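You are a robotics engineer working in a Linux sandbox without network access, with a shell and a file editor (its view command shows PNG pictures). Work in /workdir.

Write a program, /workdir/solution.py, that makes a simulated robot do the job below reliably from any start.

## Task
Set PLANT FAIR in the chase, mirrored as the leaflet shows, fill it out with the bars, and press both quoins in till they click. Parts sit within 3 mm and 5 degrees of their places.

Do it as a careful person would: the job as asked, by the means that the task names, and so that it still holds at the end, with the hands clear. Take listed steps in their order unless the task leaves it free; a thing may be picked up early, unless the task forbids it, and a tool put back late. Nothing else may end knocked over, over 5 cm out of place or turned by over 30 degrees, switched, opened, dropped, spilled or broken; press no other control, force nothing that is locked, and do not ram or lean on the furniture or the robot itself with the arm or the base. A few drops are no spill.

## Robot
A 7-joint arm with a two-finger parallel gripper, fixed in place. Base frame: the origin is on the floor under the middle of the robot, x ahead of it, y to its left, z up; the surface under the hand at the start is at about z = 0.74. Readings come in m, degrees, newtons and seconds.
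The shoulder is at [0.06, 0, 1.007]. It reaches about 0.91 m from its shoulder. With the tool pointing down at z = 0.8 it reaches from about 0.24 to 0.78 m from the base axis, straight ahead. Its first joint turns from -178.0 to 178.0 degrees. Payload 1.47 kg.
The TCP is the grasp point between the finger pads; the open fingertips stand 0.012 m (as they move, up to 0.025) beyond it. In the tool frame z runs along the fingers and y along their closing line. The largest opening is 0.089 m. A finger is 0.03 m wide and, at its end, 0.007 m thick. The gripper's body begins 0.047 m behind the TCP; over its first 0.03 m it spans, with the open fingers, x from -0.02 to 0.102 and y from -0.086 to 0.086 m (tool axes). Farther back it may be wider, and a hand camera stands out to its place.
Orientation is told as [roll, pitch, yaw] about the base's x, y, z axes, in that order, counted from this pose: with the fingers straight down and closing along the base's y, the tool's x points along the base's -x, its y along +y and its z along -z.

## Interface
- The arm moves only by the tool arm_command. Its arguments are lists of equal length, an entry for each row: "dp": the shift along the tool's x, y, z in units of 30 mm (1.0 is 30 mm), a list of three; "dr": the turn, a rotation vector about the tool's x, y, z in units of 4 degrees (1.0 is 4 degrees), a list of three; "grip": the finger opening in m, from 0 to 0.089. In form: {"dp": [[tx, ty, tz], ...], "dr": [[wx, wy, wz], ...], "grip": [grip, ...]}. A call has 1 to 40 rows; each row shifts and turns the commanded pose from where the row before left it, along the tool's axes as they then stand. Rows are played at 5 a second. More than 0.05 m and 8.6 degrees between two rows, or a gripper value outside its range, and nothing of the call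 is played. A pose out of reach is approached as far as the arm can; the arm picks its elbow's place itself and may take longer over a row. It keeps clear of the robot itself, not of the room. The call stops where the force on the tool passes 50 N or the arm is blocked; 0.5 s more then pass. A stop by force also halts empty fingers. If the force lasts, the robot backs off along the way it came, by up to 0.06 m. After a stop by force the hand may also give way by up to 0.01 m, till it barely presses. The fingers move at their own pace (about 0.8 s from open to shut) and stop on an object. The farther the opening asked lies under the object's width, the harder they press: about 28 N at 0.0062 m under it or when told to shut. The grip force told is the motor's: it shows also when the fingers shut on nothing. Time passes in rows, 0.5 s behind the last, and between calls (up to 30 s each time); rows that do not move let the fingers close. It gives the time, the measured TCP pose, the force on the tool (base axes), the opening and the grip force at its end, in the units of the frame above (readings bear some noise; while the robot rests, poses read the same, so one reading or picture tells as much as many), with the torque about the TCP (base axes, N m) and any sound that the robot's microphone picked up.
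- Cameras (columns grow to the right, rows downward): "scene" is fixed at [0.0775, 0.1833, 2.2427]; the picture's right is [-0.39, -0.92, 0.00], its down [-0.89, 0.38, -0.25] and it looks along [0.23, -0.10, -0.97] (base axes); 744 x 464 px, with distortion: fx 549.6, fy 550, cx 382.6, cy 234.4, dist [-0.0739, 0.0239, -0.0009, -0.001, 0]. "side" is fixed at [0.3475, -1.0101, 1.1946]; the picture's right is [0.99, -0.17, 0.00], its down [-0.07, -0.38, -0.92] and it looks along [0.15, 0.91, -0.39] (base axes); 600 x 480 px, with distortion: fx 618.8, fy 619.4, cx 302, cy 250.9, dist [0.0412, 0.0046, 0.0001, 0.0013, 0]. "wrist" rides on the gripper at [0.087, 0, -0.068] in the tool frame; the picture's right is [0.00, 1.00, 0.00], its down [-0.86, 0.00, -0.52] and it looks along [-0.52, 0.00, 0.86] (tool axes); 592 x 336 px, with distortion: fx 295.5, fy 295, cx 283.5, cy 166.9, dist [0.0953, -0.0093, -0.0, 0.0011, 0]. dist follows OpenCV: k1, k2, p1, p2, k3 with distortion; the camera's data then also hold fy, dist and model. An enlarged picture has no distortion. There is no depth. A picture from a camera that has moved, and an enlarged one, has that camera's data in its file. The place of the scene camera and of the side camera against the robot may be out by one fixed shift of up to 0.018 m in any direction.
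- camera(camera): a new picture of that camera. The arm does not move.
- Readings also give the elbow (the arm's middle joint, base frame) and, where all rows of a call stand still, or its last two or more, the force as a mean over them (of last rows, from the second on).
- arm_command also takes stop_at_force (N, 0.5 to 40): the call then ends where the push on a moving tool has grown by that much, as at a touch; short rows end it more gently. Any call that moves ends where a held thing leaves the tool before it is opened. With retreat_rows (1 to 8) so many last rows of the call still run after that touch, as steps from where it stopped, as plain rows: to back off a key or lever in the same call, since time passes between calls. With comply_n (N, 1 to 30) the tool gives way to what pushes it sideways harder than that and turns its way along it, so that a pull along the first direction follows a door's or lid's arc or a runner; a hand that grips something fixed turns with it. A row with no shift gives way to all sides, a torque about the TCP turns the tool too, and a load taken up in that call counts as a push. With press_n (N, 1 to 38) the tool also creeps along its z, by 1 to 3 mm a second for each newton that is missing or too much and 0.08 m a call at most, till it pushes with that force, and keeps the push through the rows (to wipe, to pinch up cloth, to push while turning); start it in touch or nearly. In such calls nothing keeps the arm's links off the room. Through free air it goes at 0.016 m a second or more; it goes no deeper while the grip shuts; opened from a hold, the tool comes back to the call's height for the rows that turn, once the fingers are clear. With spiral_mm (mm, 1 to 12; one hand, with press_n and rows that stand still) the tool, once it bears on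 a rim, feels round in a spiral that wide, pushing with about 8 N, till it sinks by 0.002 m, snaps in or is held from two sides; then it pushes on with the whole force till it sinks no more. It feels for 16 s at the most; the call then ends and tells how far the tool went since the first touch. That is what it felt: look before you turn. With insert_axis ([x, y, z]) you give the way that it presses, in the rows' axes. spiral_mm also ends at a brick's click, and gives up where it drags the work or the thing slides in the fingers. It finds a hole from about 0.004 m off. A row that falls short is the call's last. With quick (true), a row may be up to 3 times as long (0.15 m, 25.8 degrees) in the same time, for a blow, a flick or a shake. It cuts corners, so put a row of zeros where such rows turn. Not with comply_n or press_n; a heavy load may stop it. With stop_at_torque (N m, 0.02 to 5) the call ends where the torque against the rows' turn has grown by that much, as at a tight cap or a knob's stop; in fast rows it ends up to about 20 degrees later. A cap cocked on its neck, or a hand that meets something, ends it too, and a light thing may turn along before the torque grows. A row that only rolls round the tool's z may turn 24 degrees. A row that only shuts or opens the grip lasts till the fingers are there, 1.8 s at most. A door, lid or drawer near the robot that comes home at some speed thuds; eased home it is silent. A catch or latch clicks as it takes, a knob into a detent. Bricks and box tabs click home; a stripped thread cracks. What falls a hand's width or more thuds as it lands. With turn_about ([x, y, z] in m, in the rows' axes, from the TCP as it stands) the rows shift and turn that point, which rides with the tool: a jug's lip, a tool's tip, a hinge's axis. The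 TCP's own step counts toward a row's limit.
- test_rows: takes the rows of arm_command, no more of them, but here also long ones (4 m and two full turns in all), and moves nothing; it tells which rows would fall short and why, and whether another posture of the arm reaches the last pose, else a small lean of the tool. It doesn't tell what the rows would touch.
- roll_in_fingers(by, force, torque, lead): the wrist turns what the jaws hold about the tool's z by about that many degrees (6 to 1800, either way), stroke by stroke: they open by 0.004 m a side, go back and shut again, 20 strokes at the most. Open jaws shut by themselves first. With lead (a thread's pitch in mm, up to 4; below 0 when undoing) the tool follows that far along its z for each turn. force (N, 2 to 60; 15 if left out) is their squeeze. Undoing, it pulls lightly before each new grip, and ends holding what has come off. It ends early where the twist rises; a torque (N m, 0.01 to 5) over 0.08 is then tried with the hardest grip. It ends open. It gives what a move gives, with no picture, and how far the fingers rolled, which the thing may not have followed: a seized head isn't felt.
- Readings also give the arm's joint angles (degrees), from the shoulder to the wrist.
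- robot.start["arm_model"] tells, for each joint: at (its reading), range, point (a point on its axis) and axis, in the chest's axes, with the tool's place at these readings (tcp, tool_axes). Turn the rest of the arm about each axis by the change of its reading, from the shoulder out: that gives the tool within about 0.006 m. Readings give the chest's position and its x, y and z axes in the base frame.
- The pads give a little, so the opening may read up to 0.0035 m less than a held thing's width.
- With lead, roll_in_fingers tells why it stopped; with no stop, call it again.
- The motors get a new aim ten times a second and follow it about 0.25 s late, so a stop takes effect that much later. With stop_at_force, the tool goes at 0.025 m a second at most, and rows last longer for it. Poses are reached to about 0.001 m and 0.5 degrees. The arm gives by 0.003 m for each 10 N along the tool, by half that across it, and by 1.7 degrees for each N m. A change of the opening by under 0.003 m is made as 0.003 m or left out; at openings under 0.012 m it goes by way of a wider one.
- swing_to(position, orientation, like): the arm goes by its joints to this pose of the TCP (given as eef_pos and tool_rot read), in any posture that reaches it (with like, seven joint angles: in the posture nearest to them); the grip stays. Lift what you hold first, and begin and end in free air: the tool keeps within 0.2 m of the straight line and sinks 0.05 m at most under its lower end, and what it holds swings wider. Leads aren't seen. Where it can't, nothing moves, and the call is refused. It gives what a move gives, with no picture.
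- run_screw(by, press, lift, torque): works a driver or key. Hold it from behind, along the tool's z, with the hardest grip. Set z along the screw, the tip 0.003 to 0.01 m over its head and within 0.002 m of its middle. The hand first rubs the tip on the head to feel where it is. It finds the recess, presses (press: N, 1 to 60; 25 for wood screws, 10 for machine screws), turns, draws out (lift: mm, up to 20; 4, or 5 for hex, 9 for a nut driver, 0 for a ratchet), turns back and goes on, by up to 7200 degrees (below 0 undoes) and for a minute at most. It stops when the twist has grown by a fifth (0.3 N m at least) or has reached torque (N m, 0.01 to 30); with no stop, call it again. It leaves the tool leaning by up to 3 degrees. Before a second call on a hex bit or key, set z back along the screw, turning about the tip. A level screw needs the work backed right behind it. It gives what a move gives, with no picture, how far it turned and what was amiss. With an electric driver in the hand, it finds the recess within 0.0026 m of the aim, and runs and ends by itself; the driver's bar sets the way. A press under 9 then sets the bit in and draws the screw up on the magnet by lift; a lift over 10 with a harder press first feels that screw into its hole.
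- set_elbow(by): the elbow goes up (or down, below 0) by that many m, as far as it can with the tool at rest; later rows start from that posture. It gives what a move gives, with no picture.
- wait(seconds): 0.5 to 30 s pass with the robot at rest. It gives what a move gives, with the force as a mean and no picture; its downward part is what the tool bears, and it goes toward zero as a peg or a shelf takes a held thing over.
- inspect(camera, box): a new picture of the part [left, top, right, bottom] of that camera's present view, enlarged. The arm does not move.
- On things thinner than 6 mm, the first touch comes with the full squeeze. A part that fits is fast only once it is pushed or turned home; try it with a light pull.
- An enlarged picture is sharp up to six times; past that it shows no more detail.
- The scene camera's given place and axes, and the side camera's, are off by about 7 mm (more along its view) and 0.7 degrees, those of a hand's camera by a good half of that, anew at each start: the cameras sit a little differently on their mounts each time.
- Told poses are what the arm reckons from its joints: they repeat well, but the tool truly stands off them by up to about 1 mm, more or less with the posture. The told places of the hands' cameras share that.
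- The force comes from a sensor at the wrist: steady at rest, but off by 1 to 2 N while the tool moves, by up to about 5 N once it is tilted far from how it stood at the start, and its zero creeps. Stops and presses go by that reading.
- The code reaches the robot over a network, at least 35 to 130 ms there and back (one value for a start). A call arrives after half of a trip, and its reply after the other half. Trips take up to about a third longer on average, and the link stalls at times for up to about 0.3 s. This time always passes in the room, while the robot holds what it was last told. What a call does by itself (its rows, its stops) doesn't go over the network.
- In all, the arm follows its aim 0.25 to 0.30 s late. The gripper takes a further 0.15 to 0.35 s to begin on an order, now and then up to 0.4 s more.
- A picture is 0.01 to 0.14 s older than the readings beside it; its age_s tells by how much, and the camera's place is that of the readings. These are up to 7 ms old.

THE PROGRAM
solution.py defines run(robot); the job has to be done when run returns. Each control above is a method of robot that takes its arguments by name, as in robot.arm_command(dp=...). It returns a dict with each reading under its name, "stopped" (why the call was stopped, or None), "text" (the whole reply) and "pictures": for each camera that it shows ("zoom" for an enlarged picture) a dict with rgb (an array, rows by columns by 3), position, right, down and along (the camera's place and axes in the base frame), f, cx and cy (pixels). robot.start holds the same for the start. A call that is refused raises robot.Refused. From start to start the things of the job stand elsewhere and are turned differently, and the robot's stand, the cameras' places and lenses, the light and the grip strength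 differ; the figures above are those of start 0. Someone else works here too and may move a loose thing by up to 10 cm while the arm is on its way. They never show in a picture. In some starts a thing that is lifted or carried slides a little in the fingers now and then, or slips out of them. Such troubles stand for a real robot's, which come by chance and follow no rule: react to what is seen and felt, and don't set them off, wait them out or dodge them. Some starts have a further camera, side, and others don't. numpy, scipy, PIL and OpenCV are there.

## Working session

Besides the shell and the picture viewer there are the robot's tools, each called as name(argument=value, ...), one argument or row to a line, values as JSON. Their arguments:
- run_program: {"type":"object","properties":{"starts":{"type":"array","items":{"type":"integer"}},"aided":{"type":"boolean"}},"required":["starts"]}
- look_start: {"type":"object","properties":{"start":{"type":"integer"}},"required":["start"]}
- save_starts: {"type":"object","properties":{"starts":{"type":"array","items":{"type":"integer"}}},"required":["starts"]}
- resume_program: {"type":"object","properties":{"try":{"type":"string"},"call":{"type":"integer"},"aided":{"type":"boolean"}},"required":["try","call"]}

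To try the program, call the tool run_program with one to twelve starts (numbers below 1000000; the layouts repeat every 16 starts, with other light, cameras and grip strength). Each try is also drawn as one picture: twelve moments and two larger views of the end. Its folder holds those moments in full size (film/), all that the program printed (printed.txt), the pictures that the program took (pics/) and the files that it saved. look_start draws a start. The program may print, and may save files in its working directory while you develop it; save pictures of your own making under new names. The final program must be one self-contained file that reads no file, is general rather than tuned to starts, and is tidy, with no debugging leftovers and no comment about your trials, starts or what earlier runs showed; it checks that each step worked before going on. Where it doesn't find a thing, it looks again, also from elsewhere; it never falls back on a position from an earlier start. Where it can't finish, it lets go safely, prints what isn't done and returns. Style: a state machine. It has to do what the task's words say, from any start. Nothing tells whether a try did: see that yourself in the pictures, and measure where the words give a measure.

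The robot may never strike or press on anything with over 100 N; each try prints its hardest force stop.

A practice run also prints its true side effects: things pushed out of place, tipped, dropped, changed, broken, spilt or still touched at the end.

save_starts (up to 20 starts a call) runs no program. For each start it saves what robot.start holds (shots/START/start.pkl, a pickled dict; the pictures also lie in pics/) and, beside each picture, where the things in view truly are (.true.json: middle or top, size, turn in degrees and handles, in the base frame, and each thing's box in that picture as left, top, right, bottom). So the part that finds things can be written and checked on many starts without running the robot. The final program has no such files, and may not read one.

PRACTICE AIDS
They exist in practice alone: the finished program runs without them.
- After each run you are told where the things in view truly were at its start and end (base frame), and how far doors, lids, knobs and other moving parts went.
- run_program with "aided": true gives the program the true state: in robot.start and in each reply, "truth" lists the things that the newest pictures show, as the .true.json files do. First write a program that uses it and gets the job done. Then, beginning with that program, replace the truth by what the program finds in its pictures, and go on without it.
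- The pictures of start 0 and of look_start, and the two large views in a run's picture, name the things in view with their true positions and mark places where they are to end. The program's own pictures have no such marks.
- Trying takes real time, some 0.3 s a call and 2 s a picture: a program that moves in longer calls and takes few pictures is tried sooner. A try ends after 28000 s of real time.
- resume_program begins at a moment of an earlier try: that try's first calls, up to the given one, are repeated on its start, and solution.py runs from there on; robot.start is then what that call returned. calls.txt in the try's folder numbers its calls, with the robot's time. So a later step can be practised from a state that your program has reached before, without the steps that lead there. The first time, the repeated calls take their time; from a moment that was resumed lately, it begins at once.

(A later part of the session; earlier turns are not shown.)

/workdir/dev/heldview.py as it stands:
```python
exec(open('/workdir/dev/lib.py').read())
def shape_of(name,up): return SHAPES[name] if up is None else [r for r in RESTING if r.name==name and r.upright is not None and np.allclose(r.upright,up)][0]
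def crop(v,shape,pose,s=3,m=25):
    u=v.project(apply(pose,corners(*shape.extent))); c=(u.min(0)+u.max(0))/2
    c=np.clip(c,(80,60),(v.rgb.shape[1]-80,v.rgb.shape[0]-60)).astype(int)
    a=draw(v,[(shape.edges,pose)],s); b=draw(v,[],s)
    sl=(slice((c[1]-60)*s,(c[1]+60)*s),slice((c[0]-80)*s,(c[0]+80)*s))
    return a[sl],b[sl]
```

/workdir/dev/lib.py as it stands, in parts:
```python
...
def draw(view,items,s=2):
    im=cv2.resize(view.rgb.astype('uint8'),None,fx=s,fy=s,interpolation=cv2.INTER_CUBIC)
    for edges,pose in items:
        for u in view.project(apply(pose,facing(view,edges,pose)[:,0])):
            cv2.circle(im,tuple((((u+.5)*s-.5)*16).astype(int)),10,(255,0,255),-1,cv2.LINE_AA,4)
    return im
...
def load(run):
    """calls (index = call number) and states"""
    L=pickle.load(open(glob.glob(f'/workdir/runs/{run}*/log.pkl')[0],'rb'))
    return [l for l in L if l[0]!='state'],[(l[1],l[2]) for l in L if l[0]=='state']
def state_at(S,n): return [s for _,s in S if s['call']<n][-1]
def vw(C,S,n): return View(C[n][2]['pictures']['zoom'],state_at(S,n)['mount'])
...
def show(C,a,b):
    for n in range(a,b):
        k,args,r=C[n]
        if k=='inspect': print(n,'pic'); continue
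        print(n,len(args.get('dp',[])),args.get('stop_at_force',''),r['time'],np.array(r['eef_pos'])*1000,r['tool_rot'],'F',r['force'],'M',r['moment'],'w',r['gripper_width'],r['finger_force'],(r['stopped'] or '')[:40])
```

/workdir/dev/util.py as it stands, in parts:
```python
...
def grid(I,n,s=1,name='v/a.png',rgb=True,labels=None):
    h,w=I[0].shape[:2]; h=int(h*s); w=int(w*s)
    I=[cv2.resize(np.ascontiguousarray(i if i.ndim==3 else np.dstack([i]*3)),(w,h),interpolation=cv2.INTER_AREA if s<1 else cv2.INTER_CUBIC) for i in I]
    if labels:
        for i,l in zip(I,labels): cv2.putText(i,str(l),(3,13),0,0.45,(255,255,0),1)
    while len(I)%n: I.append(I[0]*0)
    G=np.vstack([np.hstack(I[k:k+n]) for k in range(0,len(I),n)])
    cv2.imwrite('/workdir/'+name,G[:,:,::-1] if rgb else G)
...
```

```bash
cd /workdir; cp -r src src_013; cat runs/013_start1/trace.txt | cut -c1-150 | grep -v '^#' | grep -v '  grip \|  seen'
```

```text
  resect 0.69
  resect 0.69
  resect 0.82
  resect 0.84
cal [-2.44  3.66  5.01  0.24 -0.61  0.04] [604.74  -9.9  748.2 ] -0.02 0.15
  resect 0.69
  resect 0.68
  resect 0.82
  resect 0.83
  resect 0.83
  resect 0.8
  resect 0.84
cal [-2.91  3.86  5.21  0.28 -0.51 -0.  ] [604.77 -10.19 748.2 ] 0.05 0.21
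stock 19 ['A', 'A', 'E', 'F', 'I', 'L', 'N', 'P', 'R', 'T', 'flower', 'flower', 'long meta', 'long quoi', 'long wood', 'reglet', 'short met', 'short q
long metal bar set [328.94  -4.28 768.21  70.64   0.     0.  ] 36.6
  gripped 0.74 0.87 [-0.16  0.35  0.  ]
  chase [(0.73, array([0.01, 0.15]), -0.02)]
  held 0.78 0.77 0.91 [ 0.24 -0.17  0.76] [-0.    0.15  0.  ] 24.7
  held 0.78 0.79 0.91 [ 0.22 -0.14  0.93] [-0.    0.23 -0.  ] 24.7
  down True 0.4 [-18.8   -0.2    0.76] [-0.    0.2   0.35] [-0.1, 0.1, -0.8]
  at [-18.8   -0.2    0.76] [-0.    0.2   0.35] [-0.1, 0.1, -0.8] False
  push True [-0.52 -0.14  0.2 ] [0.0, 0.5, -0.2]
  check 0.96 0.99 [-0.08 -0.15  0.  ] 0.03
short metal bar fetch [722.26 -47.09 770.28 -48.62   7.93  -9.  ] 36.6
  gripped 0.77 0.95 [ 0.45 -0.4   0.  ]
  aside [640.   -48.   770.8  -48.26   8.11  -9.24] True [ 489.22 -477.42  740.39] [ 0.06 -0.39 83.82]
  again [('short metal bar', True)]
short metal bar set [641.73 -48.09 768.21 -48.28   0.     0.  ] 36.6
  gripped 0.59 0.68 [-0.32  0.37  0.  ]
  chase [(0.58, array([-0.36,  0.18]), 0.07)]
  held 0.79 0.8 0.93 [ 0.44 -0.14 -0.13] [-0.   -0.54 -0.  ] 24.7
  held 0.79 0.8 0.93 [ 0.44 -0.14 -0.26] [-0.  -0.6  0. ] 24.7
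  down True 0.4 [ -0.04 -19.53   0.9 ] [-0.1   0.1  -0.05] [0.0, 0.6, -0.9]
  at [ -0.04 -19.53   0.9 ] [-0.1   0.1  -0.05] [0.0, 0.6, -0.9] False
  push True [ 0.38 -0.5   0.6 ] [0.3, 0.2, -0.2]
  check 0.96 0.98 [ 0.26 -0.08  0.  ] -0.09
T set [324.74  27.68 776.09  49.55   0.     0.  ] 53.6
  gripped 0.63 0.77 [0.1  0.35 0.  ]
  chase [(0.59, array([0.35, 0.06]), -0.07)]
  held 0.73 0.75 0.87 [ 0.23  0.71 -0.43] [-0.47  0.    0.  ] 42.2
  held 0.73 0.76 0.89 [ 0.21  0.37 -0.18] [-0.64  0.   -0.  ] 42.2
  down True 5.38 [-1.81 -1.82  5.61] [ 0.1   0.1  -0.35] [0.1, 0.2, -0.3]
  at [-0.23 -0.18  5.7 ] [-0.    0.1   0.05] [-0.1, -0.5, 0.2] False
  check 0.88 0.96 [-1.17 -0.88  0.  ] -0.43
N set [485.91  38.38 776.09  64.83   0.     0.  ] 53.6
  gripped 0.66 0.71 [-0.24 -0.51  0.  ]
  chase [(0.63, array([0.11, 0.01]), -0.04)]
  held 0.68 0.67 0.73 [ 0.15 -0.13 -0.35] [ 0.32  0.   -0.  ] 42.2
  held 0.68 0.67 0.73 [ 0.15 -0.2  -0.4 ] [ 0.24 -0.   -0.  ] 42.2
  down True 5.76 [-1.7  -2.02  5.5 ] [-0.1  -0.2   0.05] [-0.1, 0.2, -0.2]
  at [-0.5  -0.32  5.6 ] [-0.1  -0.2   0.05] [0.0, 0.2, -0.2] False
  check 0.83 0.91 [-0.46 -0.33  0.  ] 0.1
A set [ 681.45    3.88  776.09 -144.85    0.      0.  ] 50.6
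  gripped 0.62 0.81 [-0.32 -0.12  0.  ]
  chase [(0.69, array([0.21, 0.04]), -0.01)]
  held 0.71 0.75 0.8 [ 0.29 -0.11 -0.49] [ 0.95 -0.    0.  ] 42.6
  held 0.71 0.75 0.8 [ 0.3  -0.11 -0.47] [ 0.87 -0.    0.  ] 42.6
  down True 5.91 [-2.68 -2.72  5.3 ] [-0.1   0.3  -0.05] [0.0, 0.1, -0.3]
  at [-0.36  0.13  6.2 ] [ 0.3  -0.2  -0.05] [-1.2, -0.6, -0.7] False
  check 0.87 0.93 [-0.65 -0.17  0.  ] -0.06
L set [576.3   35.6  776.09  34.83   0.     0.  ] 53.6
  gripped 0.64 0.79 [-0.23 -0.24  0.  ]
  chase [(0.66, array([ 0.02, -0.13]), -0.02)]
  held 0.68 0.7 0.79 [-0.09 -0.77  0.48] [-2.6 -0.  -0. ] 42.2
  held 0.68 0.69 0.79 [-0.07 -0.92  0.29] [-2.48 -0.   -0.  ] 42.2
  down True 5.49 [-1.43 -1.58  5.41] [ 0.1  -0.3  -0.05] [0.0, 0.4, -0.1]
  at [-0.13  0.12  5.41] [ 0.1  -0.3  -0.05] [-0.2, 0.2, 0.1] False
  check 0.79 0.89 [-1.03 -0.44  0.  ] -1.53
P set [557.73  47.43 776.09 -55.55   0.     0.  ] 53.6
  gripped 0.6 0.85 [0.12 0.39 0.  ]
  chase [(0.64, array([ 0.16, -0.25]), -0.06)]
  held 0.66 0.66 0.85 [ 0.07  0.26 -0.56] [ 0.08  0.   -0.  ] 42.2
  held 0.66 0.66 0.84 [ 0.07  0.38 -0.71] [-0.05  0.   -0.  ] 42.2
  down True 5.71 [-2.32 -1.94  5.29] [-0.1   0.   -0.25] [-0.1, 0.1, -0.1]
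  at [0.18 0.25 4.89] [-0.1   0.   -0.25] [-0.5, 0.1, -0.2] False
  check 0.73 0.84 [-0.55 -0.13  0.  ] 0.09
reglet set [476.11 -22.09 768.39  10.82   0.     0.  ] 24.6
  gripped 0.64 0.91 [0.07 0.27 0.  ]
  chase [(0.65, array([0.1 , 0.02]), -0.09)]
  held 0.62 0.65 0.5 [-0.54 -0.21  0.23] [0.   0.88 0.  ] 12.9
  held 0.62 0.67 0.48 [-0.62 -0.21  0.33] [0.   1.09 0.  ] 12.9
  down True 0.4 [-19.23  -2.53   0.9 ] [ 0.1  -0.1   0.15] [0.3, 0.2, -0.3]
  at [-19.03  -0.63   0.8 ] [ 0.1  -0.1   0.15] [0.0, 0.4, -0.5] False
  push True [-0.47  0.01 -0.4 ] [-0.2, 0.5, -0.1]
  check 0.68 0.93 [-0.23 -0.56  0.  ] 0.09
flower set [396.53  16.88 776.09 -84.29   0.     0.  ] 53.6
  gripped 0.66 0.83 [0.35 0.52 0.  ]
  chase [(0.53, array([ 0.13, -0.06]), -0.02)]
  held 0.73 0.76 0.89 [-0.42  0.02 -0.37] [-0.85  0.    0.  ] 42.2
  held 0.73 0.76 0.89 [-0.39  0.18 -0.54] [-0.93  0.    0.  ] 42.2
  down True 5.84 [-2.18 -1.4   6.3 ] [-0.    0.3   0.35] [-0.1, 0.3, -0.2]
  at [0.67 0.09 6.4 ] [ 0.    0.3  -0.05] [0.1, 0.2, -0.4] False
  check 0.83 0.95 [-0.39 -0.16  0.  ] 0.77
R set [456.54  46.53 776.09 -16.74   0.     0.  ] 53.6
  gripped 0.58 0.77 [-0.   -0.82  0.  ]
  chase [(0.55, array([ 0.27, -0.41]), 0.05)]
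  held 0.62 0.61 0.69 [ 0.13 -0.04 -0.47] [ 0.79  0.   -0.  ] 42.2
  held 0.62 0.61 0.69 [ 0.13 -0.08 -0.45] [ 0.65  0.   -0.  ] 42.2
  down True 5.18 [-1.57 -1.97  5.29] [-0.2  -0.1   0.25] [0.1, 0.5, -0.4]
  at [-0.37 -0.27  5.49] [-0.2  -0.1   0.25] [0.1, 0.0, -0.3] False
  check 0.79 0.9 [-0.29 -0.04  0.  ] -0.51
I set [500.51  22.86 776.09  76.87   0.     0.  ] 53.6
  gripped 0.77 0.74 [-0.34  0.02  0.  ]
  chase [(0.55, array([-0.04, -0.58]), 0.09)]
  held 0.76 0.78 0.79 [-0.34 -0.51 -0.13] [-0.66 -0.   -0.  ] 42.2
  held 0.76 0.78 0.79 [-0.35 -0.63 -0.25] [-0.64 -0.   -0.  ] 42.2
  down True 6.19 [-2.   -2.63  5.42] [ 0.1  -0.2   0.05] [0.2, 0.5, -0.6]
  at [-0.2   0.05  5.93] [-0.4   0.   -0.05] [-0.6, -0.1, -0.5] False
  check 0.9 0.93 [-0.08 -0.39  0.  ] 0.0
A set [714.29  44.67 776.09  -1.2    0.     0.  ] 53.6
  gripped 0.67 0.81 [-0.39  0.45  0.  ]
  chase [(0.52, array([-0.21, -0.23]), -0.03)]
  held 0.74 0.76 0.8 [-0.11  0.82  0.34] [ 0.7 -0.  -0. ] 42.2
  held 0.74 0.76 0.8 [-0.1   0.88  0.38] [ 0.74 -0.    0.  ] 42.2
  down True 6.29 [-1.71 -1.9   5.6 ] [ 0.1  -0.1  -0.05] [0.1, 0.4, -0.3]
  at [-0.51 -0.7   6.  ] [ 0.1  -0.1  -0.15] [0.1, -1.1, -0.1] False
  check 0.85 0.93 [-0.15  0.56  0.  ] -0.23
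F set [578.14  22.66 776.09 -69.48   0.     0.  ] 53.6
  gripped 0.61 0.78 [ 0.01 -0.72  0.  ]
  chase [(0.48, array([0.1, 0.2]), 0.0)]
  held 0.62 0.63 0.72 [-0.09 -0.25 -0.6 ] [0.98 0.   0.  ] 42.2
  held 0.62 0.63 0.72 [-0.08 -0.18 -0.62] [ 0.99  0.   -0.  ] 42.2
  down True 6.32 [-1.91 -1.79  6.51] [0.2  0.   0.15] [0.3, 0.0, -0.4]
  at [0.2  0.11 6.71] [0.2  0.   0.15] [0.6, 0.4, -0.6] False
  check 0.7 0.78 [-0.16 -0.01  0.  ] -0.37
flower fetch [805.77  26.6  770.47  -4.63  21.93  -1.78] 53.6
  gripped 0.77 0.93 [-0.29  0.31  0.  ]
  aside [640.    27.   770.3   -4.13  22.15  -1.5 ] True [633.   291.42 740.4 ] [ -0.    -0.   -66.96]
  again [('flower', True), ('E', True)]
flower set [648.85  26.89 776.09  -3.88   0.     0.  ] 53.6
  gripped 0.72 0.84 [0.09 0.84 0.  ]
  chase [(0.58, array([ 0.04, -0.26]), -0.04)]
  held 0.73 0.73 0.88 [ 0.12  0.07 -0.71] [-0.7 -0.   0. ] 42.2
  held 0.73 0.73 0.88 [ 0.13  0.01 -0.66] [-0.7 -0.  -0. ] 42.2
  down True 5.82 [-1.32 -2.14  6.  ] [ 0.    0.3  -0.25] [0.0, 0.2, 0.0]
  at [0.18 0.16 6.1 ] [ 0.    0.3  -0.25] [0.2, 0.4, -0.5] False
  check 0.81 0.92 [-0.33 -0.97  0.  ] 0.5
long wooden bar fetch [764.4  -26.94 771.73 -65.25  15.91 -34.51] 28.6
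  gripped 0.79 0.89 [-0.06 -0.73  0.  ]
  aside [640.   -39.   772.7  -65.34  15.94 -34.72] True [ 555.6  -409.33  740.01] [-0.2  -0.02 75.82]
  again [('long wooden bar', True), ('short quoin', False), ('long quoin', False)]
long wooden bar set [641.93 -39.54 774.84 -64.72   0.     0.  ] 28.6
  gripped 0.62 0.84 [-0.11 -0.26  0.  ]
  chase [(0.43, array([0.61, 0.75]), -0.16)]
  held 0.57 0.63 0.9 [ 0.13 -0.04 -2.8 ] [0.   0.13 0.  ] 16.7
  held 0.57 0.65 0.89 [ 0.1  -0.07 -2.68] [-0.    0.26 -0.  ] 16.7
  down True 14.87 [-2.81 -2.33 18.9 ] [-0.    0.    0.05] [0.4, 0.0, -0.6]
  at [ 0.23  0.13 18.4 ] [ 0.1  -0.1   0.05] [-0.8, 0.3, -0.5] True
  check 0.73 0.98 [-0.77 -0.26  0.  ] 0.91
short wooden bar set [ 675.13  -18.38  774.84 -109.61    0.      0.  ] 28.6
  gripped 0.75 0.91 [0.31 0.16 0.  ]
  chase [(0.45, array([-0.12,  0.15]), 0.02)]
  held 0.75 0.75 0.89 [0.34 0.3  0.55] [ 0.   -0.09  0.  ] 16.7
  held 0.75 0.74 0.89 [0.44 0.34 0.87] [ 0.   -0.13  0.  ] 16.7
  down True 14.5 [ 0.13 -2.07 18.2 ] [-0.1  -0.1   0.05] [0.5, 0.0, -0.4]
  at [-0.37  0.24 14.7 ] [-0.1  -0.1   0.05] [0.4, -0.5, -0.6] False
  check 0.9 0.97 [-0.02 -0.55  0.  ] 0.22
long quoin turn [579.57 -27.79 763.24  39.55  40.1   33.11] 89.0
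  gripped 0.63 0.65 [ 0.21 -1.06  0.  ]
  turned False [-1.66 -0.5  -4.6 ]
  again [('long quoin', False)]
long quoin turn [581.69 -27.55 763.24  39.91  39.89  33.36] 89.0
  again [('long quoin', False)]
long quoin turn [581.66 -27.56 763.24  39.9   39.89  33.36] 89.0
  again [('long quoin', False)]
long quoin turn [581.67 -27.56 763.24  39.88  39.91  33.34] 89.0
  again [('long quoin', False)]
long quoin turn [581.34 -27.55 763.24  40.15  39.74  33.53] 89.0
  again [('long quoin', False)]
long quoin turn [581.56 -27.57 763.24  40.09  39.78  33.48] 89.0
  again [('long quoin', False)]
```

View /workdir/runs/013_start1/film.png

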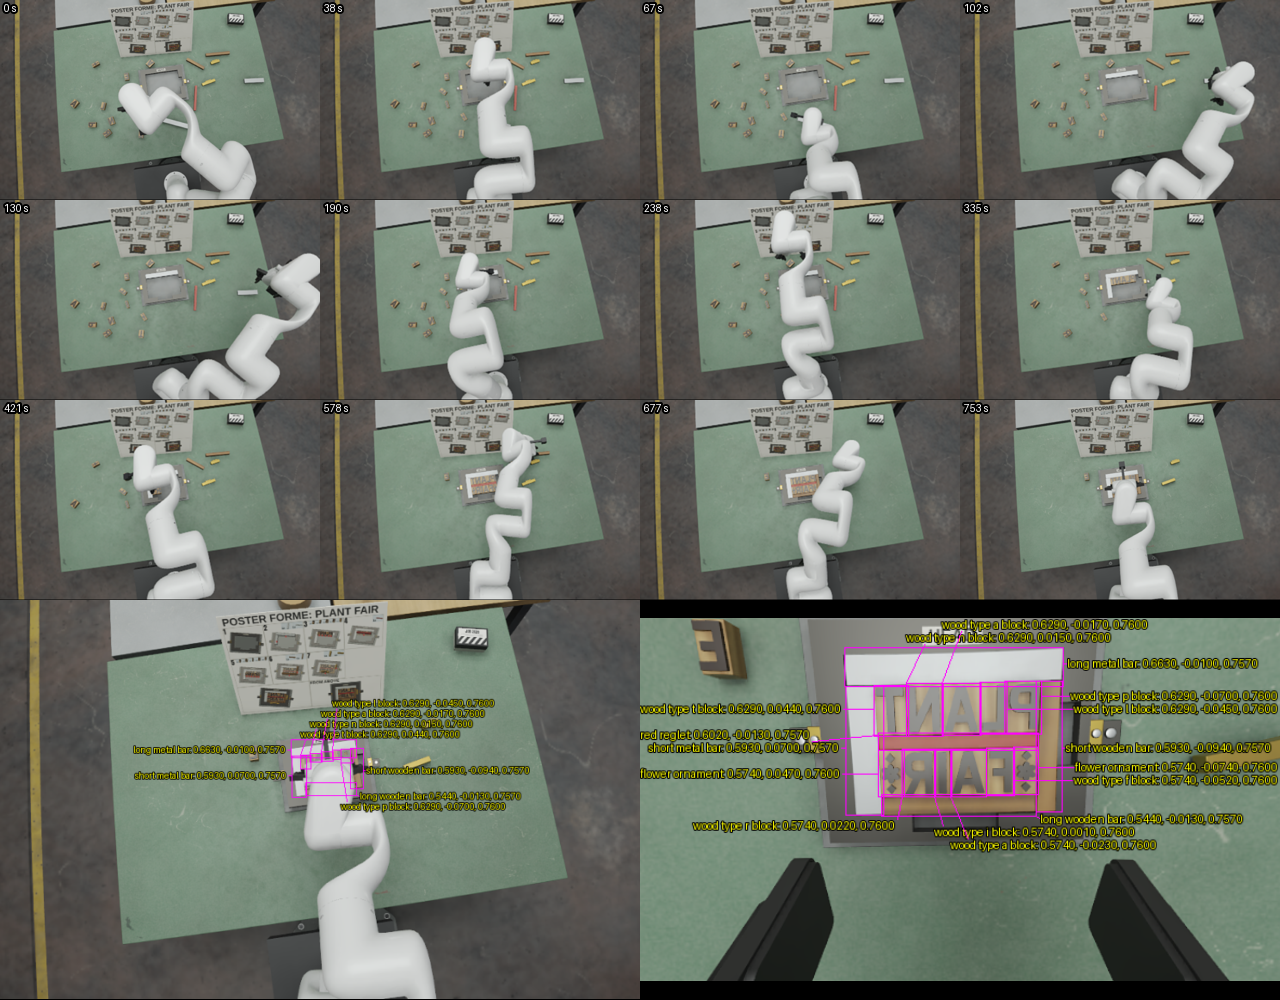

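```bash
cd /workdir
grep -A8 '^long quoin' runs/013_start1/trace.txt | head -24 | cut -c1-150; grep -B1 '^long quoin' runs/013_start1/trace.txt | head -2; python3 - <<'E'
exec(open('/workdir/dev/heldview.py').read())
C,S=load('013')
n0=[st['call'] for name,st in S if st['slot']=='long quoin'][0]
show(C,n0+1,n0+24)
I=[]
for n in range(n0,n0+24):
    if C[n][0]=='inspect':
        st=state_at(S,n); g=st['grasp']; v=vw(C,S,n); sh=shape_of(g[1],g[2]); I.append(draw(v,[(sh.edges,g[3])],2) if n>n0 else draw(v,[],2))
grid(I[1:5],2,0.65)
E
```

```text
long quoin turn [579.57 -27.79 763.24  39.55  40.1   33.11] 89.0
  seen 0.61 0.64 [ 0.22 -0.07  0.  ] 0.47
  grip 80.2 78.8 [-0.09  0.32 -0.38] [-0.4, -0.6, -0.2]
  gripped 0.63 0.65 [ 0.21 -1.06  0.  ]
  turned False [-1.66 -0.5  -4.6 ]
  again [('long quoin', False)]
# choose call 418 t 686.5 q [-27.8, -6.5, 0.5, 113.2, 0.1, 52.4, 0.0]
long quoin turn [581.69 -27.55 763.24  39.91  39.89  33.36] 89.0
  seen 0.46 0.34 [-0.59 -2.57  0.  ] -0.12
  again [('long quoin', False)]
# choose call 426 t 698.5 q [-25.2, -6.4, -1.8, 113.3, -0.6, 52.0, 0.1]
long quoin turn [581.66 -27.56 763.24  39.9   39.89  33.36] 89.0
  seen 0.48 0.32 [-0.43 -2.75  0.  ] -0.23
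  again [('long quoin', False)]
# choose call 434 t 710.6 q [-23.0, -6.4, -3.9, 113.1, -0.9, 52.3, 0.6]
long quoin turn [581.67 -27.56 763.24  39.88  39.91  33.34] 89.0
  seen 0.42 0.33 [ 0.78 -2.57  0.  ] 0.07
  again [('long quoin', False)]
# choose call 442 t 722.6 q [-27.1, -6.5, -0.2, 113.3, 0.3, 52.1, -0.1]
long quoin turn [581.34 -27.55 763.24  40.15  39.74  33.53] 89.0
  seen 0.45 0.33 [-0.58 -2.85  0.  ] -0.33
  again [('long quoin', False)]
# choose call 450 t 735.7 q [-24.7, -6.2, -2.4, 112.9, 0.0, 52.5, 0.0]
long quoin turn [581.56 -27.57 763.24  40.09  39.78  33.48] 89.0
# choose call 402 t 659.9 q [-32.0, 20.1, 26.5, 90.0, -8.4, 72.4, -4.3]
long quoin turn [579.57 -27.79 763.24  39.55  40.1   33.11] 89.0
403 1  660.8 [617.7 -96.2 986.4] [-0.3, -0.3, -179.9] F [0.3, 0.3, 0.0] M [-0.05, 0.05, 0.01] w 0.0889 0.0 
404 0  662.5 [ 422.5 -301.5  949.9] [-0.1, 0.1, -168.3] F [0.1, 0.4, -0.5] M [-0.07, 0.02, 0.0] w 0.0889 0.0 
405 10  665.1 [ 423.3 -301.5  903.7] [0.2, 52.0, -168.0] F [-0.1, -0.2, 0.0] M [0.01, -0.01, 0.03] w 0.0889 0.1 
406 pic
407 7  667.2 [ 535.8 -277.8  793.3] [0.0, 51.9, -167.9] F [-0.3, -0.5, -0.2] M [0.04, -0.05, 0.05] w 0.0889 0.0 
408 15 4.0 670.8 [ 572.7 -270.3  763.2] [0.0, 51.9, -167.4] F [-0.3, -0.3, -0.2] M [0.02, -0.05, 0.02] w 0.0889 0.1 
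409 5  672.9 [ 572.5 -270.4  763.4] [0.0, 51.9, -167.4] F [-0.4, -0.6, -0.2] M [0.04, -0.05, 0.04] w 0.0802 27.8 
410 pic
411 17  677.0 [ 589.9 -266.9  770.4] [0.0, -19.8, -167.6] F [0.0, 0.6, -1.1] M [-0.09, 0.0, 0.04] w 0.0802 28.4 
412 6 3 678.4 [ 590.3 -265.7  766.6] [0.0, -19.8, -167.6] F [0.3, -0.2, 0.0] M [-0.01, 0.01, 0.01] w 0.0802 27.3 stopped in row 4: the force on the tool 
413 5  680.2 [ 590.3 -265.7  766.6] [0.0, -19.8, -167.6] F [0.0, 0.2, -0.2] M [-0.03, 0.01, 0.02] w 0.0889 0.0 
414 4  681.6 [ 602.6 -263.1  801.7] [0.0, -19.8, -167.6] F [0.3, 0.3, -0.5] M [-0.05, 0.06, 0.01] w 0.0889 0.0 
415 4  683.0 [ 582.7 -252.5  949.6] [0.1, -0.1, -167.7] F [0.2, -0.4, -0.4] M [0.05, 0.04, 0.0] w 0.0889 0.0 
416 0  684.7 [ 528.7 -242.  1075.8] [0.1, 0.3, 152.6] F [0.3, 0.0, -0.2] M [-0.01, 0.05, 0.0] w 0.0889 0.0 
417 6  686.5 [ 529.2 -242.5 1075.7] [-0.1, 20.8, 152.6] F [0.0, -0.1, 0.0] M [0.01, 0.0, 0.01] w 0.0889 0.1 
418 pic
419 4  688.2 [ 529.5 -242.8 1076.1] [0.0, -0.1, 152.5] F [0.3, 0.1, 0.4] M [-0.02, 0.06, 0.02] w 0.0889 0.0 
420 0  690.0 [ 425.9 -301.6  949.8] [-0.1, 0.3, -167.8] F [0.4, 0.0, 0.0] M [-0.01, 0.07, 0.0] w 0.0889 0.2 
421 10  692.6 [ 426.4 -301.8  903.9] [0.4, 51.7, -167.3] F [-0.3, -0.2, -0.3] M [0.02, -0.05, 0.02] w 0.0889 0.0 
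422 pic
423 8  694.9 [ 426.4 -301.5  950.3] [0.0, 0.0, -167.6] F [0.0, -0.3, -0.4] M [0.03, -0.01, 0.0] w 0.0889 0.0 
424 0  696.7 [ 531.8 -241.  1075.9] [-0.2, 0.0, 152.7] F [0.1, 0.0, -0.2] M [-0.01, 0.01, 0.0] w 0.0889 0.1 
425 6  698.5 [ 530.9 -241.3 1075.2] [0.3, 21.0, 153.2] F [0.2, 0.1, -0.1] M [-0.02, 0.02, -0.01] w 0.0889 0.0 
```

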